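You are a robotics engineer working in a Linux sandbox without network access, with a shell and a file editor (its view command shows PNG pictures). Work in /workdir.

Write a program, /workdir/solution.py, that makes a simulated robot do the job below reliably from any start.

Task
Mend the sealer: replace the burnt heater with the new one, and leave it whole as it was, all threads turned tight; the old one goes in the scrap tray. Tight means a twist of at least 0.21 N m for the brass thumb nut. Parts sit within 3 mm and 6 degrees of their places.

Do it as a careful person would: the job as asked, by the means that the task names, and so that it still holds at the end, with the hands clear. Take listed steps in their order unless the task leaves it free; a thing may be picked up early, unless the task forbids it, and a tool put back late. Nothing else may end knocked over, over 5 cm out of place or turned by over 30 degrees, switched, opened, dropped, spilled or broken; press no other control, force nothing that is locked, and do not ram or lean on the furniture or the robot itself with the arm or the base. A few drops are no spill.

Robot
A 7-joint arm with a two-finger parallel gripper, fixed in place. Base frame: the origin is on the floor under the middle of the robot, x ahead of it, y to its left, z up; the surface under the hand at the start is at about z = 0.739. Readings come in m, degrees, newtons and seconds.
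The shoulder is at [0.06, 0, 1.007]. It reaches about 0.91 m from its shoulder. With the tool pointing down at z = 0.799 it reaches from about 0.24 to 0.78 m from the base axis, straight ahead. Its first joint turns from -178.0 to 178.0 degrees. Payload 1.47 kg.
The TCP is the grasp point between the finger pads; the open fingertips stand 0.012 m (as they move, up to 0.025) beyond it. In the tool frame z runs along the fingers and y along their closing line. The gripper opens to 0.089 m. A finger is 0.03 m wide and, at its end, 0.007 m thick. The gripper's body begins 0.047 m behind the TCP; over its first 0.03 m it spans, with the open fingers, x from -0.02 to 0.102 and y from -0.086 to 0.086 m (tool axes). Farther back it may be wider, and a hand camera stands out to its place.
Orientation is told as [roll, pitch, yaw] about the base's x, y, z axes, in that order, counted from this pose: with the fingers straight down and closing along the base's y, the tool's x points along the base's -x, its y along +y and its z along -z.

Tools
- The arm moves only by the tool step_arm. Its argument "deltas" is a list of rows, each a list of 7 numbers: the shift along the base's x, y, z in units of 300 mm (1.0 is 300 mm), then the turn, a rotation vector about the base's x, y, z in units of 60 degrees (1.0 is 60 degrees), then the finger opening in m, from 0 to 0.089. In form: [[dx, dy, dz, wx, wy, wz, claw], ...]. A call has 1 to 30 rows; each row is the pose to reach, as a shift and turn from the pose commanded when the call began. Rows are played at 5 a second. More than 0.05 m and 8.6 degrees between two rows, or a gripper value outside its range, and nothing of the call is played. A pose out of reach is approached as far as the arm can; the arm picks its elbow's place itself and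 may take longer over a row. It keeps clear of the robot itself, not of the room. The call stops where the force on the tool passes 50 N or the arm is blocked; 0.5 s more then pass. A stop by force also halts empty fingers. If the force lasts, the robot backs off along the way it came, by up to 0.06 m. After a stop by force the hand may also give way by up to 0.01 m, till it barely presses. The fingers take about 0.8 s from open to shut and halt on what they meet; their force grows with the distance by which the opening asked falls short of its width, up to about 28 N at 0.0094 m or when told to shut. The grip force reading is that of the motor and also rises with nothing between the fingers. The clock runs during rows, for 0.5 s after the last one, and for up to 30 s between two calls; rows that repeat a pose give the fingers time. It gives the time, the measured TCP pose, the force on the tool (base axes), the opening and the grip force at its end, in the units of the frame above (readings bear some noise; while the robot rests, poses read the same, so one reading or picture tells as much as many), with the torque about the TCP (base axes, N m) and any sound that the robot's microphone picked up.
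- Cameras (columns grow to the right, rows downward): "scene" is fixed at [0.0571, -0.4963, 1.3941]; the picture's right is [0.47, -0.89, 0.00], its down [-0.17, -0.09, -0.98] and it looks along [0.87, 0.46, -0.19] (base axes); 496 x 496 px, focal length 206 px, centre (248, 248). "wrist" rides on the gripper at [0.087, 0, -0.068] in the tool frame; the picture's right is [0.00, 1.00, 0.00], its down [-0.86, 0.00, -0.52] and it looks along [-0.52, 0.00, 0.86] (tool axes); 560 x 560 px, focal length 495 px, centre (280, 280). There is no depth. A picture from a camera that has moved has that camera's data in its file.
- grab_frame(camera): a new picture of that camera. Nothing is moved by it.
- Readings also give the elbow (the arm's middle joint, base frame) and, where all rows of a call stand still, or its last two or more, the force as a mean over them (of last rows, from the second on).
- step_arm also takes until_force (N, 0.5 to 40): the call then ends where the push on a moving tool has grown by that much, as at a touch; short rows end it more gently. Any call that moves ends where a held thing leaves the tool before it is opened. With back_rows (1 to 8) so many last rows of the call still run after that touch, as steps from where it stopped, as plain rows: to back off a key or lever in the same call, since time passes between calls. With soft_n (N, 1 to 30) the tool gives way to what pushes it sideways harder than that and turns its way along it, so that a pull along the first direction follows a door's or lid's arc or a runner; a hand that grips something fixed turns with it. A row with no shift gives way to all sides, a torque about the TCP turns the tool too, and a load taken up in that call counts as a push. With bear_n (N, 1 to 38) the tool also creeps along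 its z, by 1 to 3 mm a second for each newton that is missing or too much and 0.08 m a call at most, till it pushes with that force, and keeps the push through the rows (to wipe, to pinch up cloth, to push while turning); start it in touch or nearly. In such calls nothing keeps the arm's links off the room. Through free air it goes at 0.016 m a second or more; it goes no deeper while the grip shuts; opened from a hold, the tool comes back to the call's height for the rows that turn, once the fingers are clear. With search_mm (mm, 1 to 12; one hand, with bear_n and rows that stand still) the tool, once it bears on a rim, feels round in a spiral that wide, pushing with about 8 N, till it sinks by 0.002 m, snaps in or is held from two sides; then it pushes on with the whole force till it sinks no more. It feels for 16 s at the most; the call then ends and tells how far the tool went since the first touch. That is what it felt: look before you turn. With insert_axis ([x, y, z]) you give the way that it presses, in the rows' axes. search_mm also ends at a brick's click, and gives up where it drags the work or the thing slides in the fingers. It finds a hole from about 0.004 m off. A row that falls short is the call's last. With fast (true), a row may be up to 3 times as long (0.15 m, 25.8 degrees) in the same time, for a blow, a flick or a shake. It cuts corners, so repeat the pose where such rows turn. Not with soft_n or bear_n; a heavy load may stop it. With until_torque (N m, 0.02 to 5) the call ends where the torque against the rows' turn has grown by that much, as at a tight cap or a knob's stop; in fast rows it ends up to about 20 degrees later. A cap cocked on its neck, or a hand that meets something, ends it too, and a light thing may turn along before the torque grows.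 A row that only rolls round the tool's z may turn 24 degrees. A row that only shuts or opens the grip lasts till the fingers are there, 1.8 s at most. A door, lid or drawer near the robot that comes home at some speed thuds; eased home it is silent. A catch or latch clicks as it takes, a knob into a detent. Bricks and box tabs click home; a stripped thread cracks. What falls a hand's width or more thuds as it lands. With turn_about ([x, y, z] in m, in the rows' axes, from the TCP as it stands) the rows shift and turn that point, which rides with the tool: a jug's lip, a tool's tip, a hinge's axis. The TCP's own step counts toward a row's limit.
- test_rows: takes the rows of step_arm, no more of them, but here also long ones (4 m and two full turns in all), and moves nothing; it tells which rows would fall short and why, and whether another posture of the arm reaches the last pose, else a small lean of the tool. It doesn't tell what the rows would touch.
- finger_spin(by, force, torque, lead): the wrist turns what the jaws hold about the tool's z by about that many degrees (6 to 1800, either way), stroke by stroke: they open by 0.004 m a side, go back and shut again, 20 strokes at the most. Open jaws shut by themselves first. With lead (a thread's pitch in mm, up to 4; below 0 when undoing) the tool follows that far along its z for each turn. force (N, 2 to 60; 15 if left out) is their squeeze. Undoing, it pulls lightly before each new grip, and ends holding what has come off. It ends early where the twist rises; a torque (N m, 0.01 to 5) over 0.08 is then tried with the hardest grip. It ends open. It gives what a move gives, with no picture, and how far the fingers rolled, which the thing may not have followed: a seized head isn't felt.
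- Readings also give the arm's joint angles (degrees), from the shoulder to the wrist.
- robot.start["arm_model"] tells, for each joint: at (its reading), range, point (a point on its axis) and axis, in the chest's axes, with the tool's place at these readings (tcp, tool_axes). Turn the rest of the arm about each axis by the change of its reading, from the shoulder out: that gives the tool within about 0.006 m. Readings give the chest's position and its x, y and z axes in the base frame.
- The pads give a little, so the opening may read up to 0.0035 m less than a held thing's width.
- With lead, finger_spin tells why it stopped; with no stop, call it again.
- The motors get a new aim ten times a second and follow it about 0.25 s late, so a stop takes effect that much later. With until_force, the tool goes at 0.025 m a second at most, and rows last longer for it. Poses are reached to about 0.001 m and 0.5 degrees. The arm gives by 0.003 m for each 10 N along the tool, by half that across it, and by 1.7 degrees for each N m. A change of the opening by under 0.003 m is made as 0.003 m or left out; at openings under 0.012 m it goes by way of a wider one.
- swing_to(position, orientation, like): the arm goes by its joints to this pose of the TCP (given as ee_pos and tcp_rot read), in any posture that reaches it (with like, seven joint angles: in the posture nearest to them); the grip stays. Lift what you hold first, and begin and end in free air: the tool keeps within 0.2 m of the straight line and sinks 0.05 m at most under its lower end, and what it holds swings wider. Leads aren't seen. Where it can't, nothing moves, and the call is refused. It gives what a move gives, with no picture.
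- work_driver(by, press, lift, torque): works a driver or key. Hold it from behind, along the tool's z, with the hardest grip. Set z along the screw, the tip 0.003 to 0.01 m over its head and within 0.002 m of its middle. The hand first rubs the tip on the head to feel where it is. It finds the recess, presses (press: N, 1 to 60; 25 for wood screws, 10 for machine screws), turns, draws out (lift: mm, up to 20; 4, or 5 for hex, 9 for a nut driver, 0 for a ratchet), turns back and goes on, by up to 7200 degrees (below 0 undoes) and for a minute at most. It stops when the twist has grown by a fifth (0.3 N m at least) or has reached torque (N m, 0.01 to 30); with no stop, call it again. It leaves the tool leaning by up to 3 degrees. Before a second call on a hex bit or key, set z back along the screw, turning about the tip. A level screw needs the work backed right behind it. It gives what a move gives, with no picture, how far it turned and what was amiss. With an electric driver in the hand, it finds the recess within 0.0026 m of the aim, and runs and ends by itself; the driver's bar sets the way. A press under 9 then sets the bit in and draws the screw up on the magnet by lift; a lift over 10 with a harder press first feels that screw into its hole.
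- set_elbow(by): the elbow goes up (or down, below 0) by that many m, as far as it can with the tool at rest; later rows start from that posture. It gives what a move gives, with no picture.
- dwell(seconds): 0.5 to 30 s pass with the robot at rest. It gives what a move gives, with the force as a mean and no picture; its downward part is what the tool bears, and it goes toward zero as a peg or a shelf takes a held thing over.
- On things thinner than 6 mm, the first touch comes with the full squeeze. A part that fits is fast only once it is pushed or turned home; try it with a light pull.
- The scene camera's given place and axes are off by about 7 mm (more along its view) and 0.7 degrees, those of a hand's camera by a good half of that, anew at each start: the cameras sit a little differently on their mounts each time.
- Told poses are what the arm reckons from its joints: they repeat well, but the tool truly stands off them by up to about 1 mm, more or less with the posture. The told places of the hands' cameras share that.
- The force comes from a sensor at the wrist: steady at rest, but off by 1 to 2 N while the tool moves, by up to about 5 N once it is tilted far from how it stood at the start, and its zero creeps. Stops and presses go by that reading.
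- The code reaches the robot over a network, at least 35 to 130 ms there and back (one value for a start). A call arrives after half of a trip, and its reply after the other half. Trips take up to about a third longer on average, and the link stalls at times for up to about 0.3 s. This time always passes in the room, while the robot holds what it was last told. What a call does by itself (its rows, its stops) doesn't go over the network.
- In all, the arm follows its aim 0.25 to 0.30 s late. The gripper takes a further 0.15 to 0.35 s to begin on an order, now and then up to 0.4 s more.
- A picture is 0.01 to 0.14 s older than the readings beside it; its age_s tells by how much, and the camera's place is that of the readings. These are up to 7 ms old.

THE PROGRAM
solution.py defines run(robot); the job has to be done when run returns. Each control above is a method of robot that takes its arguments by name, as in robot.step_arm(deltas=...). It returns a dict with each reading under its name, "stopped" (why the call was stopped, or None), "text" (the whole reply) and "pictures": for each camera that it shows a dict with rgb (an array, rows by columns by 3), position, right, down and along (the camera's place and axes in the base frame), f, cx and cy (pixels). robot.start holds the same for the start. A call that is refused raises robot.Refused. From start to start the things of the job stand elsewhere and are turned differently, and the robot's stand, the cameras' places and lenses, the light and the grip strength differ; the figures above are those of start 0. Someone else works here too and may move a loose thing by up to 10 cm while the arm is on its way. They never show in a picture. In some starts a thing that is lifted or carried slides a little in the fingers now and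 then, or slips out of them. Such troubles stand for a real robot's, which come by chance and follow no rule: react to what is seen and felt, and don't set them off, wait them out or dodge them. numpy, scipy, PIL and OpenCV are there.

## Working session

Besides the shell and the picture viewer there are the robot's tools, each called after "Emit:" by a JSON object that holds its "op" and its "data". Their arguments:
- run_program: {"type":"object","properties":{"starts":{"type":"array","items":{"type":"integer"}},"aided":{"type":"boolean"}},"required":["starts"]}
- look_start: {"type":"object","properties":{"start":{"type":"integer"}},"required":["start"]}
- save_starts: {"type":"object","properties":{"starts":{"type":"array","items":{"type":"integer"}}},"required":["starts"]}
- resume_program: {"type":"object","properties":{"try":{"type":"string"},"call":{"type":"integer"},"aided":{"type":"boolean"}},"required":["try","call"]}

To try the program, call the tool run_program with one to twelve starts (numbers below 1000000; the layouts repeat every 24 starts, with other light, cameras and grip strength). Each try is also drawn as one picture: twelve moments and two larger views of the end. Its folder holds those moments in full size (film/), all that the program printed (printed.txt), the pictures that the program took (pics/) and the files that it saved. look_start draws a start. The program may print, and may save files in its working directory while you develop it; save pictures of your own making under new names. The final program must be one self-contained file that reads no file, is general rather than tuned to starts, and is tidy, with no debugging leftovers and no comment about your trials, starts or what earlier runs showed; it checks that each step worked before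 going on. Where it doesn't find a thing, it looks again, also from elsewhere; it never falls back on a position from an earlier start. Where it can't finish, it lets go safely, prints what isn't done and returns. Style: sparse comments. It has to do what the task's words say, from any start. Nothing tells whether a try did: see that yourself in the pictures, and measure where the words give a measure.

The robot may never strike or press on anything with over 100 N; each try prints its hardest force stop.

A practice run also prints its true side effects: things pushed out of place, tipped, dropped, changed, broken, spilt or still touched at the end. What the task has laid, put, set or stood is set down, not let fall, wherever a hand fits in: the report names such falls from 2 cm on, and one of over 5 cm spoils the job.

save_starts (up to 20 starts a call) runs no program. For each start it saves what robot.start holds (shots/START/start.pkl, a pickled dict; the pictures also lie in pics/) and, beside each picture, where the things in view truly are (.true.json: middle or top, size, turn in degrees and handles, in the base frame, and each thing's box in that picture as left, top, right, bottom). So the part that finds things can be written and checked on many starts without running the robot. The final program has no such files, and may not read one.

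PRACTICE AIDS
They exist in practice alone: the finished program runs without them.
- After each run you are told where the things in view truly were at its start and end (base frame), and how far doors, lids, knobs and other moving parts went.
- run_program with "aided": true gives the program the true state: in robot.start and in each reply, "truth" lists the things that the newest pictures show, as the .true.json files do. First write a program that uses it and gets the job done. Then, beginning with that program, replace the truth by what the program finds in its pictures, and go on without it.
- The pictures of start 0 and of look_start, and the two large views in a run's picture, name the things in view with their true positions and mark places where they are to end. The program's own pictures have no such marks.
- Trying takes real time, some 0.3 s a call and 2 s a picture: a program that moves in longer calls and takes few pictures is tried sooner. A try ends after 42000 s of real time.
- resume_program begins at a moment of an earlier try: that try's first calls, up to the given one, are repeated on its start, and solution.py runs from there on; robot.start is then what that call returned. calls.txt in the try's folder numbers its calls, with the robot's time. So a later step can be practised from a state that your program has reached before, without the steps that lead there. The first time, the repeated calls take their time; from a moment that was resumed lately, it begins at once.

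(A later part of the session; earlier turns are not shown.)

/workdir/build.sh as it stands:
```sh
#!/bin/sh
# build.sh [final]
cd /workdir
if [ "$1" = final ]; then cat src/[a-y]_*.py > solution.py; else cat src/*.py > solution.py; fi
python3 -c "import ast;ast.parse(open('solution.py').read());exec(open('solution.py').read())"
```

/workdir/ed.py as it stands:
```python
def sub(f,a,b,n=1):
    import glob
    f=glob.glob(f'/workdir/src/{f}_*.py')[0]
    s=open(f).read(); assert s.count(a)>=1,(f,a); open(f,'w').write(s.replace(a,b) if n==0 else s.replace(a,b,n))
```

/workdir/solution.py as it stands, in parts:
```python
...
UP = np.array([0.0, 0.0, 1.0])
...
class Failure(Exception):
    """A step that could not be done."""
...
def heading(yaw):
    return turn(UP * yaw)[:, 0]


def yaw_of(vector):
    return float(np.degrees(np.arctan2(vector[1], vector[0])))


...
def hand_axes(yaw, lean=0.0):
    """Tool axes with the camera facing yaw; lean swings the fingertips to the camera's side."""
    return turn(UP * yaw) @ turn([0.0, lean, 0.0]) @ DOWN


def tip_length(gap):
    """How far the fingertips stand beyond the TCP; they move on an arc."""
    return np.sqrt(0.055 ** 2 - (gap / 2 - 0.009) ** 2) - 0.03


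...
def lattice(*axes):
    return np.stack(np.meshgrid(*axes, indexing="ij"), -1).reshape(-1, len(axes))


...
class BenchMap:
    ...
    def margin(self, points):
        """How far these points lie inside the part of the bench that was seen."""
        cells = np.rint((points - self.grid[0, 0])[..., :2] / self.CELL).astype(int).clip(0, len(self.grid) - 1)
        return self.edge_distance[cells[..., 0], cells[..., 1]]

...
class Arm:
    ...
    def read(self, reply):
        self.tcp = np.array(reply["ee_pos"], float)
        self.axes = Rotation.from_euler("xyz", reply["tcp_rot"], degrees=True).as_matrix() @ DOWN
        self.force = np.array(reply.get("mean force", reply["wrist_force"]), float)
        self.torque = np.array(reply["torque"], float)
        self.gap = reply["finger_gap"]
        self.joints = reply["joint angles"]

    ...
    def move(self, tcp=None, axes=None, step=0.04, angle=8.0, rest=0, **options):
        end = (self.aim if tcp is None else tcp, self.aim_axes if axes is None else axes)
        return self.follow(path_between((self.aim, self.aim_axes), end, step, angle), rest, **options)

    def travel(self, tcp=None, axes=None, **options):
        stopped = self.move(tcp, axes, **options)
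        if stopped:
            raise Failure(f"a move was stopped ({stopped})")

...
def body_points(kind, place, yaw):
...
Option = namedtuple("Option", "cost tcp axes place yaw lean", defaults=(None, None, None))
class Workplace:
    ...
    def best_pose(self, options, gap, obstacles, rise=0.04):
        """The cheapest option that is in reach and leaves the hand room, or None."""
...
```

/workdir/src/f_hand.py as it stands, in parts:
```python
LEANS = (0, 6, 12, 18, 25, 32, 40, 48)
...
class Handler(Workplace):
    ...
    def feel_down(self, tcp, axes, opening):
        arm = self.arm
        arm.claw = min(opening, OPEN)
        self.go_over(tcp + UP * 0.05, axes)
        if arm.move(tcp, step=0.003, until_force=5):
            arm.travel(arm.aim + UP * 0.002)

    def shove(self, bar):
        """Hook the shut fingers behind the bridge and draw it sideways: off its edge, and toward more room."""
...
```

```bash
cd /workdir && cat src/g_job.py src/z_dev.py; cat harness/resume.py; cat t14.py; cat ed.py; cat mk.sh
```

```text
class Repair(Handler):
    """The job's steps; each takes up from whatever state a failed try has left."""

    def __init__(self, robot):
        super().__init__(robot)
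        self.nuts, self.stack = [], []
        self.old = self.new = self.tray = None
        self.asides = cycle((0.0, 0.015, 0.03))

    def prepare(self):
        self.arm.claw, self.arm.mount[:] = OPEN, 0.0
        views = []
        for sweep in SWEEPS:
            views += self.sweep(*sweep)
            self.sealer = sealer = spot_sealer(views, BENCH_GUESS)
            if sealer:
                break
        else:
            raise Failure("the sealer was not found")
        side = self.burnt_side(self.measure_sealer(next(self.asides)))
        self.bench = BenchMap(views, sealer)
        self.leaflet = self.bench.leaflet(sealer.yaw)
        self.fixtures = [sealer_points(sealer), self.leaflet]
        yaw = sealer.yaw + 90 * side
        studs, shafts = (sealer.at(height=top)[2] for top in (STUD_TOP, BRIDGE_TOP))
        self.nuts = [Part(f"{name} thumb nut", NUT, sealer.at(u, 0, NUT_TOP), sealer.yaw - 90, studs)
                     for name, u in (("left", STUD_U), ("right", -STUD_U))]
        self.stack = [Part("bridge", BRIDGE, sealer.at(0, 0, BRIDGE_TOP), yaw, studs),
                      Part("collar", COLLAR, sealer.at(side * SHAFT_U, 0, 0.111), yaw, shafts),
                      Part("wheel", WHEEL, sealer.at(side * SHAFT_U, 0, 0.099), yaw, shafts)]
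        self.old = Part("burnt heater", BURNT, sealer.at(side * SHAFT_U, 0, 0.072), yaw, shafts)
        self.new = Part("new heater", HEATER, self.old.seat, yaw, shafts, fitted=False)
        self.tray = Part("scrap tray", TRAY, fitted=False)
        self.parts = self.nuts + self.stack + [self.old, self.new, self.tray]
        for part in (self.new, self.tray):
            if not self.recognise(part, views):
                self.locate(part)

    def burnt_side(self, front):
        reds = []
        for side in (-1, 1):
            wall = circle(0.0275, 36)[0][22:33] + [side * SHAFT_U, 0.0, 0.055]
            reds.append(is_red(front.sample(self.sealer.points(wall))[0]).mean())
        if max(reds) < 0.5 or min(reds) > 0.25:
            raise Failure("the burnt heater could not be told from the sound one")
        return -1 if reds[0] < reds[1] else 1

    def take_stock(self, part):
        if self.hold:
            self.lay_aside()
        if part.lost:
            self.find_again(part)

    def remove(self, part):
        self.take_stock(part)
        if part.fitted and part.kind is NUT:
            self.unscrew(part)
        elif part.fitted:
            self.lift_off(part)
        if self.hold:
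            self.lay_aside()

    def tray_pose(self, pose_for):
        middle = self.tray.place + UP * (TRAY_FLOOR - TRAY.size[2] + BURNT.size[2])
        places = [middle - heading(azimuth(middle)) * nearer for nearer in (0.0, 0.005, 0.009)]
        options = [Option(index / 3 + abs(wrap(yaw - self.old.seat_yaw)) / 400, *pose_for(place, yaw), place, yaw)
                   for index, place in enumerate(places) for yaw in self.tray.yaw + np.arange(0, 360, 10)]
        return self.best_pose(options, BURNT.width + 0.007, self.obstacles(self.old), 0.05)

    def in_tray(self):
        offset = (self.old.place - self.tray.place) @ turn(UP * self.tray.yaw)
        return not self.hold and abs(offset[0]) < 0.032 and abs(offset[1]) < 0.022

    def scrap(self, old):
        self.take_stock(old)
        self.locate(self.tray)
        if self.in_tray():
            return
        poses = {lean: self.tray_pose(lambda place, yaw: grasp_pose(BURNT, place, yaw, lean)) for lean in LEANS}
        costs = {lean: pose.cost + lean / 30 for lean, pose in poses.items() if pose}
        least = min(costs.values(), default=0.0)
        self.take(old, {lean: cost - least for lean, cost in costs.items() if cost < least + 2})
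        best = self.tray_pose(self.hold.pose)
        if best:
            self.go_over(*drawn_into_reach(best.tcp + UP * 0.12, best.axes))
            self.sight(self.tray, 0.008, FAINT)
            best = self.tray_pose(self.hold.pose)
        if not best:
            raise Failure("the hand cannot get at the scrap tray")
        self.go_over(best.tcp + UP * 0.04, best.axes)
        self.check_hold(0.003)
        self.set_down(best, slack=0.007)
        views = self.look_at(self.tray.place, 0.3)
        old.lost = True
        if not (self.recognise(self.tray, views) and self.recognise(old, views) and self.in_tray()):
            raise Failure("the burnt heater was not seen in the tray")

    def check_seated(self, part):
        self.rise(ABOVE_SEALER)
        self.arm.jaws(OPEN)
        part.lost = True
        if not self.sight_on_pin(part, self.arm.look(), (0.0,), FAINT) or not part.seated:
            raise Failure(f"the {part.name} was not seen on its seat")

    def fit(self, part):
        self.take_stock(part)
        if part.seated:
            return
        self.take(part, {lean: lean / 15 for lean in SEAT_LEANS})
        yaws = part.seat_yaw + np.arange(0, 360, 60 if part.kind is WHEEL else 360)
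        yaw = min(yaws, key=lambda yaw: abs(wrap(hand_yaw(self.hold.pose(part.seat, yaw)[1]) - part.seat_yaw)))
        self.slide_on(part, yaw)
        self.let_go(0.014)
        self.check_seated(part)

    def screw_on(self, nut):
        """Run a nut down to an eighth of a turn short of the bridge, which one nut alone would tilt."""
        lean, low, high = self.turning_range(nut)
        self.take_stock(nut)
        if nut.seated:
            return
        self.remove(nut)
        self.take(nut, {lean: 0.0})
        yaw = nut.seat_yaw + NUT_START
        yaw += (high - self.yaw_at(nut, self.hold.pose(nut.seat, yaw)[1])) // FACET * FACET
        self.slide_on(nut, yaw, THREAD)
        nut.place = nut.place - UP * 0.0006
        self.screw_down(nut, lean, low, high, 360 * THREAD / PITCH - 45)
        self.let_go(0.014)
        self.check_seated(nut)

    def turn_tight(self, nut):
        lean, low, high = self.turning_range(nut)
        self.screw_on(nut)
        nut.place = nut.seat
        self.grip_on_stud(nut, lean, high)
        if not (self.screw_down(nut, lean, low, high, 1080) and self.tighten(nut, lean, (low + high) / 2 + 20)):
            raise nut.missed("did not get tight")
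        self.let_go(0.014)
        self.check_seated(nut)

    def back_off(self):
        """After a failure: let go of what is fast, note what was lost, and get the hand clear."""
        arm, part = self.arm, self.held
        arm.move()
        if part and not self.still_held():
            part.place, part.lost, self.hold = self.held_place(), True, None
        elif part and part.fitted:
            self.hold = None
        if not self.hold and arm.claw < arm.gap - 0.003:
            arm.jaws(arm.gap + 0.01)
        if self.sealer:
            top = max(arm.aim[2], self.sealer.origin[2] + (0.08 if self.hold else ABOVE_SEALER))
            arm.move(*drawn_into_reach(at_height(arm.aim, top), arm.aim_axes), step=0.015)
        arm.raise_elbow()

    def attempt(self, step, *parts, tries=8):
        for left in reversed(range(tries)):
            try:
                return step(*parts)
            except (Failure, self.arm.robot.Refused) as trouble:
                self.back_off()
                if not left:
                    raise Failure(str(trouble)) from trouble
                print(f"Trying again: {trouble}")

    def steps(self):
        return ([(f"take off the {part.name}", self.remove, part) for part in self.nuts + self.stack]
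                + [("put the burnt heater in the scrap tray", self.scrap, self.old)]
                + [(f"fit the {part.name}", self.fit, part) for part in [self.new] + self.stack[::-1]]
                + [(f"screw on the {nut.name}", self.screw_on, nut) for nut in self.nuts]
                + [(f"turn the {nut.name} tight", self.turn_tight, nut) for nut in self.nuts[::-1]]
                + [(f"check that the {self.nuts[1].name} has stayed tight", self.turn_tight, self.nuts[1])])

    def withdraw(self):
        arm = self.arm
        if self.hold:
            try:
                self.lay_aside()
            except (Failure, arm.robot.Refused):
                arm.move(at_height(arm.aim, self.sealer.origin[2]), step=0.004, until_force=4)
                self.hold = None
                self.back_off()
        if self.bench:
            self.stand_clear()


def run(robot):
    job = Repair(robot)
    undone = ["replace the heater"]
    try:
        job.attempt(job.prepare, tries=3)
        undone = [name for name, _, _ in job.steps()]
        for name, step, part in job.steps():
            try:
                job.attempt(step, part)
                undone.remove(name)
            except Failure as trouble:
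                if part is not job.old or part.fitted or job.hold:
                    raise
                print(f"Going on although {trouble}.")
    except Failure as trouble:
        print(f"Stopped because {trouble}.")
    print(f"Not done: {'; '.join(undone)}." if undone else "The sealer is mended.")
    try:
        job.withdraw()
    except (Failure, robot.Refused) as trouble:
        print(f"The hand was not withdrawn: {trouble}")


# ---- development hooks ----
import pickle, sys, traceback
_run = run
_LOG = []
_JOB = []
_NAMES = {'brass thumb nut':'nut','bearing bridge':'bridge','bronze wheel collar':'collar','knurled fin wheel':'wheel','burnt heater':'old','heater':'heater','scrap tray':'tray','insulating washer':'washer','leaflet':'leaflet'}
def _where():
    f = sys._getframe(2); names = []
    while f:
        n = f.f_code.co_name
        if n in ('attempt', 'run'): break
        if n not in ('follow', 'move', 'wrapped', '<listcomp>', '<lambda>', 'look', '_look'): names.append(n)
        f = f.f_back
    return '.'.join(names[::-1])
def _log(s):
    _LOG.append(s)
class _Spy:
    def __init__(self, robot):
        self._r = robot; self.start = robot.start; self.Refused = robot.Refused; self.n = 0; self.last = None
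    def __getattr__(self, name):
        def wrapped(**kw):
            self.n += 1
            r = self.last = getattr(self._r, name)(**kw)
            if 'ee_pos' in r:
                j = _JOB[0] if _JOB else None
                p = np.array(r['ee_pos']); F = np.array(r['wrist_force'])
                if j is not None and j.sealer is not None:
                    M = np.array([heading(j.sealer.yaw + 90), heading(j.sealer.yaw), UP]); p = M @ (p - j.sealer.origin); F = M @ F
                extra = [l for l in r['text'].split('\n') if l.startswith('heard')]
                f = lambda v, k: ','.join(f'{x:.{k}f}' for x in v)
                q = r['joint angles']
                _log(f"{self.n} t{r['time_s']:.0f} {_where()} p{f(p*1000,1)} r{f(r['tcp_rot'],1)} F{f(F,1)} T{f(r['torque'],2)} g{r['finger_gap']*1000:.1f} q{f(q,0)} {' '.join(extra)} {(r['stopped'] or '')[:62]}")
            return r
        return wrapped
_init = Workplace.__init__
def _job_init(self, robot):
    _init(self, robot); _JOB.append(self)
Workplace.__init__ = _job_init
_arm_look = Arm.look
def _look(self):
    v = _arm_look(self); r = self.robot.last; j = _JOB[0]; w = _where()
    d = dict(pic=dict(r['pictures']['wrist']), pos=self.tcp, rot=self.axes, gap=self.gap, truth=r.get('truth'), mount=self.mount.copy(), where=w,
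             sealer=j.sealer and (j.sealer.origin.copy(), j.sealer.yaw), held=j.held and (j.held.name, j.hold.offset, j.hold.axes),
             parts={p.name: (p.place, p.yaw, p.fitted) for p in j.parts})
    f = sys._getframe(1)
    while f and 'part' not in f.f_locals and 'nut' not in f.f_locals: f = f.f_back
    d['part'] = f and getattr(f.f_locals.get('part', f.f_locals.get('nut')), 'name', None)
    pickle.dump(d, open(f'{self.robot.n:04d}.pkl', 'wb'))
    s = f'{self.robot.n} LOOK {w} {d["part"]}'
    if j.held and r.get('truth'):
        c = j.held_place() - self.axes @ j.hold.axes[:, 2] * j.held.kind.size[2] / 2
        t = min((t for t in r['truth'] if 'centre' in t), key=lambda t: np.linalg.norm(t['centre'] - c))
        s += f" true-held {_NAMES.get(t['name'])} {np.round((t['centre'] - c) @ self.axes * 1000, 1)} yaw {t['yaw']} tilt {t['tilt']}"
    _log(s)
    return v
Arm.look = _look
_find = find_part
def find_part(view, kind, centre, half, *a, **k):
    r = _find(view, kind, centre, half, *a, **k)
    if r or half < 0.2: _log('   FIND ' + ' | '.join(f'{s.score:.2f} {np.round((s.place - centre) @ view.tool * 1000, 1)} y{s.yaw:.1f}' for s in r[:2]))
    return r
_ft = fit_solid
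def fit_solid(kind, sights, place, bench):
    r = _ft(kind, sights, place, bench); S = _JOB[0].sealer; M = np.array([heading(S.yaw + 90), heading(S.yaw), UP])
    _log(f'   TILTED {len(sights)} at {np.round(M @ (place - S.origin) * 1000)} ' + (f'{np.round(M @ (r[0] - S.origin) * 1000, 1)} axis {np.round(M @ r[1], 2)}' if r else 'None'))
    return r
_print = print
def print(*a):
    s = ' '.join(map(str, a)); _log('PRINT ' + s); _print(s[:110])
def run(robot):
    try:
        _run(_Spy(robot))
    except Exception:
        _log(traceback.format_exc()); print(traceback.format_exc()[-200:])
    finally:
        open('log.txt', 'w').write('\n'.join(_LOG) + '\n')

# ---- harness: rebuild the job's state from a run's saved looks ----
import glob as _glob
def _restore(robot, folder, n):
    job = Repair(robot); arm = job.arm
    d = pickle.load(open(f'{folder}/{n:04d}.pkl', 'rb'))
    arm.mount[:] = d['mount']
    S = Sealer(*d['sealer'])
    ds = [pickle.load(open(f, 'rb')) for f in sorted(_glob.glob(f'{folder}/0*.pkl'))[:7]]
    views = [View(e['pic'], e['pos'], e['rot'], e['gap'], arm.mount) for e in ds]
    job.sweep = lambda *a: views
    def measured(aside):
        job.sealer.origin[:] = S.origin; job.sealer.yaw = S.yaw; arm.mount[:] = d['mount']
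    job.measure_sealer = measured; job.burnt_side = lambda f: 1
    job.prepare(); del job.sweep
    for p in job.parts:
        p.place, p.yaw, p.fitted = d['parts'][p.name]; p.lost = p.name == d['part']
    arm.claw = arm.gap
    return job, [p for p in job.parts if p.lost][0]
def _run(robot):
    job, part = _restore(robot, FOLDER, LOOK)
    def get(part):
        job.take_stock(part); job.take(part, {0: 0.0}); job.lay_aside()
    job.attempt(get, part)
    _print('recovered')
src=open('solution.py').read(); exec(src)
class R:
    Refused=ValueError
    start=dict(ee_pos=[.5,0,1.1],tcp_rot=[0,0,0],wrist_force=[0,0,0],torque=[0,0,0],finger_gap=.088,**{'joint angles':[0]*7})
job,part=_restore(R(),FOLDER,LOOK); S=job.sealer
for back in (-0.107,-0.09,-0.08,-0.065):
    bar=part; bar.place=S.at(0.005,back,0.01); bar.yaw=S.yaw+87; obstacles=job.obstacles(bar)
    for yaw, lean in lattice([bar.yaw - 90, bar.yaw + 90], [-25, 25]):
        axes, way = hand_axes(yaw, lean), heading(yaw) * -np.sign(lean)
        corner = bar.place - way * (bar.kind.size[1] / 2 + 0.008)
        after = body_points(bar.kind, bar.place + way * 0.04, bar.yaw)
        tcp = corner - axes @ [-0.015 * np.sign(lean), 0.0, tip_length(0)]
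        _print(back,round(yaw-S.yaw),lean,np.round([way@heading(S.yaw),cKDTree(obstacles).query(after)[0].min(), job.bench.margin(after).min(),*hand_clearance(tcp,axes,0,obstacles),spare_reach(tcp,axes),wrist_roll(tcp,axes)/1000],3))
def sub(f,a,b,n=1):
    import glob
    f=glob.glob(f'/workdir/src/{f}_*.py')[0]
    s=open(f).read(); assert s.count(a)>=1,(f,a); open(f,'w').write(s.replace(a,b) if n==0 else s.replace(a,b,n))
#!/bin/sh
# mk.sh < body
cd /workdir; ./build.sh; cat harness/kick.py >> solution.py; cat >> solution.py
```

```bash
cd /workdir && sed -n 50,130p src/f_hand.py; echo ------; grep -n "def push_over" -A32 src_draft5/f_hand.py; cat harness/drop.py
```

```text
            awkward = rounds and part.kind is not TRAY and (not seen or is_near(part.place, part.false_leads))
            if awkward and self.lay_out(part, views, seen, tried):
                return self.locate(part, rounds - 1)
            if seen:
                return
        part.false_leads = []
        raise Failure(f"the {part.name} was not found")

    def lay_out(self, part, views, seen, tried):
        """Tells whether the part could be found in another pose and was moved."""
        if part.kind is BRIDGE:
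            edge = Part(part.name, EDGEWAYS, seat_yaw=part.seat_yaw, fitted=False)
            on_edge = self.recognise(edge, views)
            if on_edge or seen and not self.best_grasp(part, {0: 0.0}):
                part.disturbed(edge.place if on_edge else part.place)
                self.shove(edge if on_edge else part)
                return True
        elif part.kind is not WHEEL:
            for place in [part.place] if seen else [place for view in views for place, _ in self.patches(part, view)]:
                pose = not is_near(place, tried) and self.inspect(part, place)
                tried.append(place)
                if pose:
                    part.disturbed(place)
                    self.lay_flat(part, *pose)
                    return True
        if seen:
            part.disturbed(part.place)
            self.feel_down(*self.plan_grasp(part, {0: 0.0}), part.kind.width + 0.02)
            self.close_on(part, 0.009)
            self.arm.travel(self.arm.aim + UP * 0.03, step=0.015)
            self.lay_aside()
        return seen

    def feel_down(self, tcp, axes, opening):
        arm = self.arm
        arm.claw = min(opening, OPEN)
        self.go_over(tcp + UP * 0.05, axes)
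        if arm.move(tcp, step=0.003, until_force=5):
            arm.travel(arm.aim + UP * 0.002)

    def shove(self, bar):
        """Hook the shut fingers behind the bridge and draw it sideways: off its edge, and toward more room."""
        arm, obstacles, options = self.arm, self.obstacles(bar), []
        for yaw, lean in lattice([bar.yaw - 90, bar.yaw + 90], [-25, 25]):
            axes, way = hand_axes(yaw, lean), heading(yaw) * -np.sign(lean)
            corner = bar.place - way * (bar.kind.size[1] / 2 + 0.008)
            after = body_points(bar.kind, bar.place + way * 0.04, bar.yaw)
            room = min(cKDTree(obstacles).query(after)[0].min(), self.bench.margin(after).min(), 0.08)
            tcp = corner - axes @ [-0.015 * np.sign(lean), 0.0, tip_length(0)]
            options.append(Option(-200 * room, tcp, axes, yaw=yaw_of(way)))
        best = self.best_pose(options, 0.0, obstacles, 0.05)
        if not best:
            raise Failure(f"the hand cannot get at the {bar.name}")
        self.feel_down(best.tcp - UP * 0.008, best.axes, 0.0)
        arm.move(arm.aim + heading(best.yaw) * 0.045, step=0.003, until_force=8)
        arm.travel(arm.aim - heading(best.yaw) * 0.005)
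        arm.travel(arm.aim + UP * 0.05, step=0.02)

    def find_again(self, part):
        """Find a part that slipped or was moved: on its pin if it was lost near it, else on the bench."""
        if part.kind is UPTURNED:
            part.kind = NUT
        if part.place is not None and np.linalg.norm((part.place - part.seat)[:2]) < 0.06:
            self.hover_over_seat(part)
            heights = np.arange(0, part.pin_top + part.kind.size[2] - part.seat[2], 0.007)
            part.fitted = self.sight_on_pin(part, self.arm.look(), heights, 0.4)
        if not part.fitted:
            self.locate(part)

    def pull(self, rise, step, force):
        """Lift with no more than this force; tells whether the part came along."""
        arm = self.arm
        top = at_height(arm.aim, arm.tcp[2] + rise)
        return not arm.move(top, step=step, until_force=force) and arm.tcp[2] > top[2] - 0.003

    def draw_off(self, part):
        for force in (18, 32):
            if self.pull(part.pin_top + part.kind.size[2] + 0.006 - self.held_place()[2], 0.003, force):
                part.fitted = False
                return
            if not self.still_held():
------
87:    def push_over(self, edge):
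88-        arm = self.arm
89-        tcp, axes = self.plan_grasp(edge, {0: 0.0})
90-        aside = max((axes[:, 1] * 0.03, axes[:, 1] * -0.03),
91-                    key=lambda way: np.linalg.norm(self.obstacles() - edge.place - way, axis=1).min())
92-        self.feel_down(tcp + aside + axes[:, 2] * (tip_length(0) - tip_length(OPEN)), axes, OPEN)
93-        arm.move(arm.aim + aside, step=0.003, until_force=8)
94-        arm.travel(arm.aim + UP * 0.05, step=0.02)
95-
96-    def find_again(self, part):
97-        """Find a part that slipped or was moved: on its pin if it was lost near it, else on the bench."""
98-        if part.kind is UPTURNED:
99-            part.kind = NUT
100-        if part.place is not None and np.linalg.norm((part.place - part.seat)[:2]) < 0.06:
101-            self.hover_over_seat(part)
102-            heights = np.arange(0, part.pin_top + part.kind.size[2] - part.seat[2], 0.007)
103-            part.fitted = self.sight_on_pin(part, self.arm.look(), heights, 0.4)
104-        if not part.fitted:
105-            self.locate(part)
106-
107-    def pull(self, rise, step, force):
108-        """Lift with no more than this force; tells whether the part came along."""
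109-        arm = self.arm
110-        top = at_height(arm.aim, arm.tcp[2] + rise)
111-        return not arm.move(top, step=step, until_force=force) and arm.tcp[2] > top[2] - 0.003
112-
113-    def draw_off(self, part):
114-        for force in (18, 32):
115-            if self.pull(part.pin_top + part.kind.size[2] + 0.006 - self.held_place()[2], 0.003, force):
116-                part.fitted = False
117-                return
118-            if not self.still_held():
119-                break

# ---- harness: let a part fall, then get it back ----
_TN={'left thumb nut':'brass thumb nut','right thumb nut':'brass thumb nut','bridge':'bearing bridge','collar':'bronze wheel collar','wheel':'knurled fin wheel','burnt heater':'burnt heater','new heater':'heater'}
def _truth(job, part, tag):
    S = job.sealer; M = np.array([heading(S.yaw + 90), heading(S.yaw), UP])
    for cam in ('scene', 'wrist'):
        r = job.arm.robot.grab_frame(camera=cam)
        ts = [t for t in r.get('truth') or [] if t['name'] == _TN[part.name] and t['centre'][2] < S.origin[2] + 0.055]
        if ts: break
    _log(f'TRUTH {tag} {part.name} ' + str([(np.round(M @ (t['centre'] - S.origin) * 1000).tolist(), t['tilt']) for t in ts]))
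    return ts
def _run(robot):
    job = Repair(robot); arm = job.arm
    job.attempt(job.prepare, tries=3)
    rng = np.random.default_rng(int(abs(job.sealer.origin[0]) * 1e6))
    out = []
    def get(part):
        if job.hold: job.lay_aside()
        if part.lost: job.find_again(part)
        job.take(part, {0: 0.0})
    def drop(part, lo, hi):
        get(part)
        job.rise(0.09)
        arm.travel(arm.aim, turn(heading(hand_yaw(arm.aim_axes)) * rng.uniform(20, 50)) @ arm.aim_axes if part.kind is BRIDGE else hand_axes(hand_yaw(arm.aim_axes), rng.uniform(lo, hi) + 30 * (part.kind is BURNT)), rest=1)
        job.rise(rng.uniform(0.1, 0.16))
        part.place, part.lost, job.hold = job.held_place(), True, None
        arm.jaws(0.08); robot.dwell(seconds=3)
    for step in job.steps()[:NSTEPS]:
        job.attempt(*step[1:])
    if NSTEPS == 5: job.attempt(job.remove, job.old)
    for name in ORDER:
        part = [p for p in job.parts if p.name == name][0]
        if part.lost: continue
        try:
            job.attempt(drop, part, *TILT, tries=3)
            out.append(name[:6] + str([t['tilt'] for t in _truth(job, part, 'fell')]))
            job.attempt(get, part, tries=3)
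            out[-1] += str([t['tilt'] for t in _truth(job, part, 'held')])
            job.attempt(job.remove, part)
        except Failure as e:
            out.append(str(e))
    _print(*out)
```

```bash
cd /workdir && python3 - <<'E'
from ed import sub
sub('f','''        for yaw, lean in lattice([bar.yaw - 90, bar.yaw + 90], [-25, 25]):
            axes, way = hand_axes(yaw, lean), heading(yaw) * -np.sign(lean)''','''        for yaw, lean in lattice([bar.yaw - 90, bar.yaw + 90], [-15, 15]):
            axes, way = hand_axes(yaw, lean), heading(yaw) * np.sign(lean)''')
sub('f','''            options.append(Option(-200 * room, tcp, axes, yaw=yaw_of(way)))
''','''            if room > 0.015:
                options.append(Option(-200 * room, tcp, axes, yaw=yaw_of(way)))
''')
E
sed -i 's/\[-25, 25\]/[-15, 15]/; s/heading(yaw) \* -np.sign(lean)/heading(yaw) * np.sign(lean)/' t14.py
./build.sh; cat harness/resume.py >> solution.py; echo "FOLDER='/workdir/runs/032_start144'; LOOK=303" >> solution.py; python3 t14.py
```

```text
-0.107 -3 -15.0 [-0.999  0.043  0.214  0.012  0.021  0.216  0.159]
-0.107 -3 15.0 [0.999 0.002 0.294 0.073 0.046 0.154 0.156]
-0.107 177 -15.0 [ 0.999  0.002  0.294  0.073 -0.02   0.154 -0.024]
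-0.107 177 15.0 [-0.999  0.043  0.214  0.012 -0.019  0.216 -0.021]
-0.09 -3 -15.0 [-0.999  0.038  0.232  0.     0.009  0.201  0.159]
-0.09 -3 15.0 [0.999 0.001 0.312 0.057 0.031 0.138 0.157]
-0.09 177 -15.0 [ 0.999  0.001  0.312  0.057 -0.022  0.138 -0.023]
-0.09 177 15.0 [-0.999  0.038  0.232  0.    -0.022  0.201 -0.021]
-0.08 -3 -15.0 [-0.999  0.038  0.242 -0.004 -0.     0.192  0.16 ]
-0.08 -3 15.0 [0.999 0.001 0.321 0.047 0.023 0.129 0.157]
-0.08 177 -15.0 [ 0.999  0.001  0.321  0.047 -0.021  0.129 -0.023]
-0.08 177 15.0 [-0.999  0.038  0.242 -0.004 -0.021  0.192 -0.02 ]
-0.065 -3 -15.0 [-0.999  0.031  0.256 -0.004 -0.011  0.178  0.16 ]
-0.065 -3 15.0 [0.999 0.01  0.337 0.032 0.014 0.115 0.158]
-0.065 177 -15.0 [ 0.999  0.01   0.337  0.032 -0.022  0.115 -0.022]
-0.065 177 15.0 [-0.999  0.031  0.256 -0.004 -0.022  0.178 -0.02 ]
```

```bash
cd /workdir && cp src/f_hand.py /tmp/f_hook.py && python3 - <<'E'
import re
s=open('src/f_hand.py').read()
a=s.index('    def shove(self, bar):'); b=s.index('    def find_again')
s=s[:a]+'''    def drag(self, bar):
        """Bear on the bridge with the shut fingers and draw it sideways: off its edge, and toward more room."""
        arm, obstacles = self.arm, self.obstacles(bar)

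        def room(shift):
            body = body_points(bar.kind, bar.place + shift, bar.yaw)
            return min(cKDTree(obstacles).query(body)[0].min(), self.bench.margin(body).min())

        shift = max((heading(bar.yaw + side) * 0.05 for side in (-90, 90)), key=room)
        options = []
        for yaw, lean in lattice(range(0, 360, 15), (-12, *LEANS)):
            axes = hand_axes(yaw, lean)
            options.append(Option(abs(lean) / 15, bar.place - axes @ [-0.015 * np.sign(lean), 0, tip_length(0)], axes))
        best = self.best_pose(options, 0.0, obstacles, 0.05)
        if not best:
            raise Failure(f"the hand cannot get at the {bar.name}")
        self.feel_down(best.tcp - UP * 0.004, best.axes, 0.0)
        arm.move(arm.aim + shift, step=0.002, bear_n=6)
        arm.aim = arm.tcp
        arm.travel(arm.aim + UP * 0.05, step=0.02)

'''+s[b:]
s=s.replace('self.shove(','self.drag(')
open('src/f_hand.py','w').write(s)
E
./build.sh; cat harness/resume.py >> solution.py; echo "FOLDER='/workdir/runs/032_start144'; LOOK=303" >> solution.py
```

```text
(no output)
```

Emit:
{"op": "resume_program", "data": {"try": "031_start144", "call": 354}}

```text
start 144: the program ran to its end; ended at 742 s after 26 calls; force stops 0; side effects: none; picture: runs/040_start144/film.png
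truly, at the start (base frame, m): insulating washer middle [0.682, -0.062, 0.778], turned -77.0 degrees; insulating washer middle [0.698, -0.13, 0.778], turned -77.0 degrees; heater middle [0.714, 0.131, 0.744], turned -47.0 degrees; heater middle [0.698, -0.13, 0.794], turned -77.0 degrees; knurled fin wheel middle [0.682, -0.062, 0.819], turned -77.0 degrees; knurled fin wheel middle [0.698, -0.13, 0.819], turned -77.0 degrees; bronze wheel collar middle [0.682, -0.062, 0.838], turned -77.0 degrees; bronze wheel collar middle [0.698, -0.13, 0.838], turned -77.0 degrees; bearing bridge middle [0.69, -0.096, 0.85], turned -77.0 degrees; brass thumb nut middle [0.667, 0.001, 0.863], turned -77.0 degrees; brass thumb nut middle [0.713, -0.193, 0.863], turned -77.0 degrees; burnt heater middle [0.682, -0.062, 0.794], turned -77.0 degrees; scrap tray top [0.793, 0.298, 0.737], turned -77.0 degrees
truly, at the end (base frame, m): knurled fin wheel middle [0.682, -0.063, 0.819], turned -77.0 degrees; knurled fin wheel middle [0.698, -0.13, 0.819], turned -77.0 degrees; bearing bridge middle [0.527, -0.112, 0.738], turned -77.0 degrees; brass thumb nut middle [0.601, 0.109, 0.741], turned -43.0 degrees; burnt heater middle [0.793, 0.298, 0.748], turned 3.0 degrees; scrap tray top [0.793, 0.298, 0.737], turned -77.0 degrees; leaflet middle [0.973, -0.121, 0.866], turned -92.0 degrees
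Trying again: the bridge is out of the hand's reach
recovered
```

```bash
cd /workdir && cut -c1-190 runs/040_start144/log.txt
```

```text
   FIND 0.16 [-300.1   10.9 -203.1] y0.0
   FIND 0.89 [ -45.6 -246.7  -31.1] y0.0 | 0.15 [317.8 174.1 213.9] y0.0
   FIND 0.88 [-6.1 29.2 -4.1] y0.0
   FIND 0.89 [-65.2 297.5 -44.5] y0.0
   FIND 0.17 [ 326.  -130.9  217.8] y13.3 | 0.17 [ 323.4 -115.6  216.1] y13.4
   FIND 0.17 [-307.2   44.4 -207.7] y13.1 | 0.15 [ 32.8 404.9  24.4] y104.7
   FIND 0.20 [334.4 131.2 224.9] y80.9 | 0.20 [334.5 143.3 225. ] y80.9
   FIND 0.87 [  91.  -113.7   60.9] y103.3 | 0.18 [ 92.9 401.9  61.3] y71.4
   FIND 0.86 [ 73.6 213.2  49.3] y103.2 | 0.15 [342.4 -59.6 231. ] y97.5
   FIND 0.16 [-313.2  -17.3 -212.9] y104.6 | 0.16 [-312.8  -28.8 -212.6] y16.6
1 t687 get.take_stock.find_again.locate.search.look_at.go_over p1.1,-121.4,217.6 r-0.1,9.9,166.6 F-0.0,0.1,0.1 T0.00,0.03,-0.02 g88.8 q-4,5,-10,117,1,48,-1  
2 LOOK get.take_stock.find_again.locate.search.look_at bridge
   FIND 0.94 [ 46.7 -11.7   8.2] y100.1 | 0.63 [73.2 50.5 12.7] y100.0
3 t690 back_off p1.2,-121.3,217.9 r-0.1,9.9,166.6 F-0.0,0.1,0.0 T-0.01,0.01,-0.01 g88.8 q-4,5,-10,117,1,48,-1  
4 t691 back_off p1.2,-121.3,217.9 r-0.1,9.9,166.6 F-0.0,0.2,0.1 T-0.01,0.03,-0.01 g88.8 q-4,5,-10,117,1,48,-1  
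PRINT Trying again: the bridge is out of the hand's reach
5 t693 get.take_stock.find_again.locate.search.look_at.go_over p-3.8,-84.5,220.7 r0.0,14.9,168.0 F0.2,0.0,0.0 T-0.03,0.00,-0.01 g88.8 q-4,8,-9,114,2,43,-2  
6 LOOK get.take_stock.find_again.locate.search.look_at bridge
   FIND 0.94 [-5.7 -0.1 -1.5] y100.1 | 0.62 [19.4 63.7  5.2] y100.1
   FIND 0.87 [ 42.1 -31.8  11.2] y103.1 | 0.86 [53.6 -6.7 14.3] y103.2
7 t702 get.take_stock.find_again.locate.lay_out.drag.feel_down.go_over p6.2,-105.4,80.5 r-0.1,-0.1,30.4 F-0.2,0.3,0.0 T0.01,0.04,0.00 g0.0 q6,26,-20,112,12,45,129  
8 t707 get.take_stock.find_again.locate.lay_out.drag.feel_down p6.3,-105.0,34.5 r-0.1,-0.1,30.4 F-0.1,-0.1,0.7 T0.01,0.03,0.00 g0.0 q5,31,-18,112,14,39,128  stopped in row 17: the force on t
9 t708 get.take_stock.find_again.locate.lay_out.drag.feel_down.travel p6.2,-105.4,36.7 r-0.1,-0.1,30.4 F-0.0,0.2,-0.1 T0.00,0.02,0.00 g0.0 q5,31,-18,112,14,39,128  
10 t713 get.take_stock.find_again.locate.lay_out.drag p8.2,-152.6,34.6 r-0.3,-0.4,30.4 F0.0,2.1,5.2 T-0.01,0.06,0.00 g0.0 q5,24,-19,123,14,34,125  
11 t715 get.take_stock.find_again.locate.lay_out.drag.travel p9.3,-155.2,80.0 r-0.1,-0.1,30.4 F-0.0,0.2,-0.1 T0.01,0.02,-0.01 g0.0 q7,18,-22,123,10,41,128  
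12 t720 get.take_stock.find_again.locate.locate.search.look_at.go_over p-3.3,-87.9,216.2 r0.1,14.8,167.5 F-0.0,0.2,0.1 T0.01,0.04,-0.01 g88.8 q-0,8,-12,115,2,42,-1  
13 LOOK get.take_stock.find_again.locate.locate.search.look_at bridge
   FIND 0.95 [-43.8  15.9 -11.5] y100.6 | 0.66 [-69.8 -47.3 -18.5] y100.5
14 t726 get.take.pick_up.go_over p8.9,-154.2,81.5 r0.3,-0.1,100.3 F-0.2,-0.0,-0.2 T0.03,0.00,-0.01 g88.8 q1,18,-16,122,7,41,60  
15 LOOK get.take.pick_up.sight bridge
   FIND 0.81 [-0.1  0.3  0. ] y100.6 | 0.26 [ 19.4 -27.6  -0.2] y100.6
16 t729 get.take.pick_up.reach_down.travel p8.8,-154.3,46.5 r0.2,-0.1,100.4 F-0.0,0.2,0.0 T0.00,0.03,-0.01 g44.0 q0,22,-15,123,9,36,59  
17 t731 get.take.pick_up.reach_down p9.3,-153.7,24.0 r0.1,0.0,100.4 F0.5,-0.6,4.3 T-0.02,-0.01,0.00 g44.4 q-0,25,-14,123,11,33,58  
18 t732 get.take.pick_up.close_on.jaws p8.4,-153.9,25.2 r-0.1,0.1,100.4 F-0.1,-1.7,7.0 T0.04,0.04,-0.05 g28.0 q-0,25,-14,123,11,33,58  
19 LOOK get.take.pick_up.sight bridge
   FIND 0.47 [ 0.5  2.3 -0. ] y100.4
20 t734 get.take.pick_up.travel p8.8,-154.5,51.8 r0.0,0.0,100.5 F0.1,0.2,-2.0 T-0.02,0.02,-0.01 g28.0 q0,21,-15,123,9,36,59  
21 t736 get.lay_aside.set_down.go_over p21.0,-163.1,60.5 r0.2,-0.2,103.0 F0.1,0.0,-1.4 T-0.02,0.01,0.00 g28.0 q1,18,-15,126,8,37,58  
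22 LOOK get.lay_aside.set_down.has_slid bridge
   FIND 0.46 [-0.5  0.   0. ] y103.0
23 t738 get.lay_aside.set_down p21.5,-162.7,25.5 r0.2,-0.1,103.1 F0.1,0.1,-1.7 T-0.01,0.02,-0.01 g28.0 q0,23,-14,126,10,32,56  
24 t740 get.lay_aside.set_down p21.4,-162.5,25.3 r0.2,-0.1,103.0 F0.4,-0.3,0.0 T-0.05,0.00,-0.01 g28.0 q0,23,-14,126,10,32,56  stopped in row 4: the force on the tool changed by as much as 
25 t741 get.lay_aside.set_down.let_go.jaws p21.4,-162.5,25.3 r0.2,-0.1,103.0 F0.1,0.2,-0.1 T-0.02,0.01,0.00 g43.6 q0,23,-14,126,10,32,56  
26 t742 get.lay_aside.set_down.travel p20.7,-160.6,75.3 r0.0,0.0,103.1 F-0.2,0.1,-0.1 T0.02,0.03,-0.01 g43.6 q2,17,-16,125,7,39,58  
```

```bash
cd /workdir && ./build.sh; cat harness/drop.py >> solution.py; echo "NSTEPS=3; ORDER=['bridge']*6; TILT=(30,60)" >> solution.py; grep -l "push_over" runs/*/log.txt | head -20
```

```text
runs/016_start12/log.txt
runs/017_start12/log.txt
```

Emit:
{"op": "run_program", "data": {"starts": [0,2,7,9], "aided": true}}

```text
start 0: the program ran to its end; ended at 626 s after 373 calls; force stops 0; side effects: none; picture: runs/041_start0/film.png
truly, at the start (base frame, m): insulating washer middle [0.682, -0.063, 0.784], turned -77.0 degrees; insulating washer middle [0.698, -0.13, 0.784], turned -77.0 degrees; heater middle [0.714, 0.131, 0.75], turned -47.0 degrees; heater middle [0.698, -0.13, 0.8], turned -77.0 degrees; knurled fin wheel middle [0.682, -0.063, 0.824], turned -77.0 degrees; knurled fin wheel middle [0.698, -0.13, 0.824], turned -77.0 degrees; bronze wheel collar middle [0.682, -0.063, 0.844], turned -77.0 degrees; bearing bridge middle [0.69, -0.096, 0.856], turned -77.0 degrees; brass thumb nut middle [0.667, 0.001, 0.868], turned -77.0 degrees; brass thumb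 nut middle [0.713, -0.194, 0.868], turned -77.0 degrees; burnt heater middle [0.682, -0.063, 0.8], turned -77.0 degrees; scrap tray top [0.793, 0.298, 0.743], turned -77.0 degrees
truly, at the end (base frame, m): heater middle [0.698, -0.13, 0.8], turned -77.0 degrees; knurled fin wheel middle [0.682, -0.063, 0.824], turned -77.0 degrees; knurled fin wheel middle [0.698, -0.13, 0.824], turned -77.0 degrees; bronze wheel collar middle [0.698, -0.13, 0.844], turned -77.0 degrees; bearing bridge middle [0.53, -0.113, 0.744], turned -77.0 degrees; brass thumb nut middle [0.601, 0.109, 0.746], turned -31.0 degrees; brass thumb nut middle [0.61, -0.28, 0.746], turned -37.0 degrees; leaflet middle [0.972, -0.121, 0.871], turned -92.0 degrees
Trying again: a move was stopped (stopped in row 4: the held thing left the tool; the commanded pose is now th
bridge[][180] bridge[180][180] bridge[180][180] bridge[180][180] bridge[180][180] bridge[0][0]

start 2: the program ran to its end; ended at 648 s after 387 calls; force stops 0; side effects: none; picture: runs/041_start2/film.png
truly, at the start (base frame, m): insulating washer middle [0.592, 0.368, 0.785], turned -41.0 degrees; insulating washer middle [0.644, 0.323, 0.785], turned -41.0 degrees; heater middle [0.297, 0.494, 0.751], turned -172.0 degrees; heater middle [0.644, 0.323, 0.801], turned -41.0 degrees; knurled fin wheel middle [0.592, 0.368, 0.825], turned -41.0 degrees; knurled fin wheel middle [0.644, 0.323, 0.825], turned -41.0 degrees; bronze wheel collar middle [0.592, 0.368, 0.845], turned -41.0 degrees; bronze wheel collar middle [0.644, 0.323, 0.845], turned -41.0 degrees; bearing bridge middle [0.618, 0.346, 0.857], turned -41.0 degrees; brass thumb nut middle [0.542, 0.411, 0.869], turned -41.0 degrees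; brass thumb nut middle [0.694, 0.281, 0.869], turned -41.0 degrees; burnt heater middle [0.592, 0.368, 0.801], turned -41.0 degrees; scrap tray top [0.469, 0.725, 0.744], turned -41.0 degrees
truly, at the end (base frame, m): heater middle [0.297, 0.494, 0.751], turned -172.0 degrees; knurled fin wheel middle [0.592, 0.368, 0.825], turned -41.0 degrees; knurled fin wheel middle [0.644, 0.323, 0.825], turned -41.0 degrees; bronze wheel collar middle [0.592, 0.368, 0.845], turned -41.0 degrees; bronze wheel collar middle [0.644, 0.323, 0.845], turned -41.0 degrees; bearing bridge middle [0.499, 0.238, 0.745], turned -41.0 degrees; brass thumb nut middle [0.451, 0.49, 0.748], turned 4.0 degrees; brass thumb nut middle [0.662, 0.15, 0.748], turned 5.0 degrees; scrap tray top [0.469, 0.725, 0.744], turned -41.0 degrees; leaflet middle [0.722, 0.544, 0.873], turned -38.0 degrees
Trying again: a move was stopped (stopped in row 4: the held thing left the tool; the commanded pose is now th
bridge[0][0] bridge[180][180] bridge[180][180] bridge[180][180] bridge[180][180] bridge[0][0]

start 7: the program ran to its end; ended at 697 s after 380 calls; force stops 0; side effects: none; picture: runs/041_start7/film.png
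truly, at the start (base frame, m): insulating washer middle [0.629, -0.311, 0.779], turned -99.0 degrees; insulating washer middle [0.618, -0.379, 0.779], turned -99.0 degrees; heater middle [0.666, -0.046, 0.745], turned -3.0 degrees; heater middle [0.618, -0.379, 0.795], turned -99.0 degrees; knurled fin wheel middle [0.629, -0.311, 0.82], turned -99.0 degrees; knurled fin wheel middle [0.618, -0.379, 0.82], turned -99.0 degrees; bronze wheel collar middle [0.629, -0.311, 0.839], turned -99.0 degrees; bronze wheel collar middle [0.618, -0.379, 0.839], turned -99.0 degrees; bearing bridge middle [0.623, -0.345, 0.851], turned -99.0 degrees; brass thumb nut middle [0.639, -0.247, 0.864], turned -99.0 degrees; brass thumb nut middle [0.608, -0.444, 0.864], turned -99.0 degrees; burnt heater middle [0.629, -0.311, 0.795], turned -99.0 degrees; scrap tray top [0.866, -0.019, 0.738], turned -99.0 degrees
truly, at the end (base frame, m): insulating washer middle [0.618, -0.379, 0.779], turned -99.0 degrees; heater middle [0.666, -0.046, 0.745], turned -3.0 degrees; knurled fin wheel middle [0.629, -0.311, 0.82], turned -99.0 degrees; knurled fin wheel middle [0.618, -0.379, 0.82], turned -99.0 degrees; bronze wheel collar middle [0.629, -0.311, 0.839], turned -99.0 degrees; bronze wheel collar middle [0.618, -0.379, 0.839], turned -99.0 degrees; bearing bridge middle [0.421, -0.213, 0.739], turned -99.0 degrees; brass thumb nut middle [0.529, -0.169, 0.742], turned -53.0 degrees; brass thumb nut middle [0.457, -0.379, 0.742], turned 39.0 degrees; scrap tray top [0.866, -0.019, 0.738], turned -99.0 degrees; leaflet middle [0.854, -0.322, 0.867], turned -91.0 degrees
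bridge[][180] bridge[180][180] bridge[0][0] bridge[0][0] bridge[0][0] bridge[][180]

start 9: the program ran to its end; ended at 737 s after 408 calls; force stops 0; side effects: none; picture: runs/041_start9/film.png
truly, at the start (base frame, m): heater middle [0.543, -0.339, 0.757], turned -94.0 degrees; knurled fin wheel middle [0.452, -0.517, 0.831], turned -125.0 degrees; knurled fin wheel middle [0.412, -0.573, 0.831], turned -125.0 degrees; bearing bridge middle [0.432, -0.545, 0.863], turned -125.0 degrees; brass thumb nut middle [0.49, -0.464, 0.875], turned -125.0 degrees; brass thumb nut middle [0.374, -0.627, 0.875], turned -125.0 degrees; scrap tray top [0.795, -0.361, 0.75], turned -125.0 degrees
truly, at the end (base frame, m): heater middle [0.543, -0.339, 0.757], turned -94.0 degrees; knurled fin wheel middle [0.452, -0.517, 0.831], turned -125.0 degrees; knurled fin wheel middle [0.412, -0.573, 0.831], turned -125.0 degrees; bronze wheel collar middle [0.452, -0.517, 0.851], turned -125.0 degrees; bronze wheel collar middle [0.412, -0.573, 0.851], turned -125.0 degrees; bearing bridge middle [0.281, -0.413, 0.751], turned -125.0 degrees; brass thumb nut middle [0.426, -0.345, 0.753], turned -80.0 degrees; brass thumb nut middle [0.239, -0.577, 0.753], turned -40.0 degrees; scrap tray top [0.795, -0.361, 0.75], turned -125.0 degrees
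Trying again: a move was stopped (stopped in row 3: the held thing left the tool; the commanded pose is now th
bridge[][180] bridge[0][0] bridge[180][180] bridge[180][180] bridge[180][180] bridge[180][180]
```

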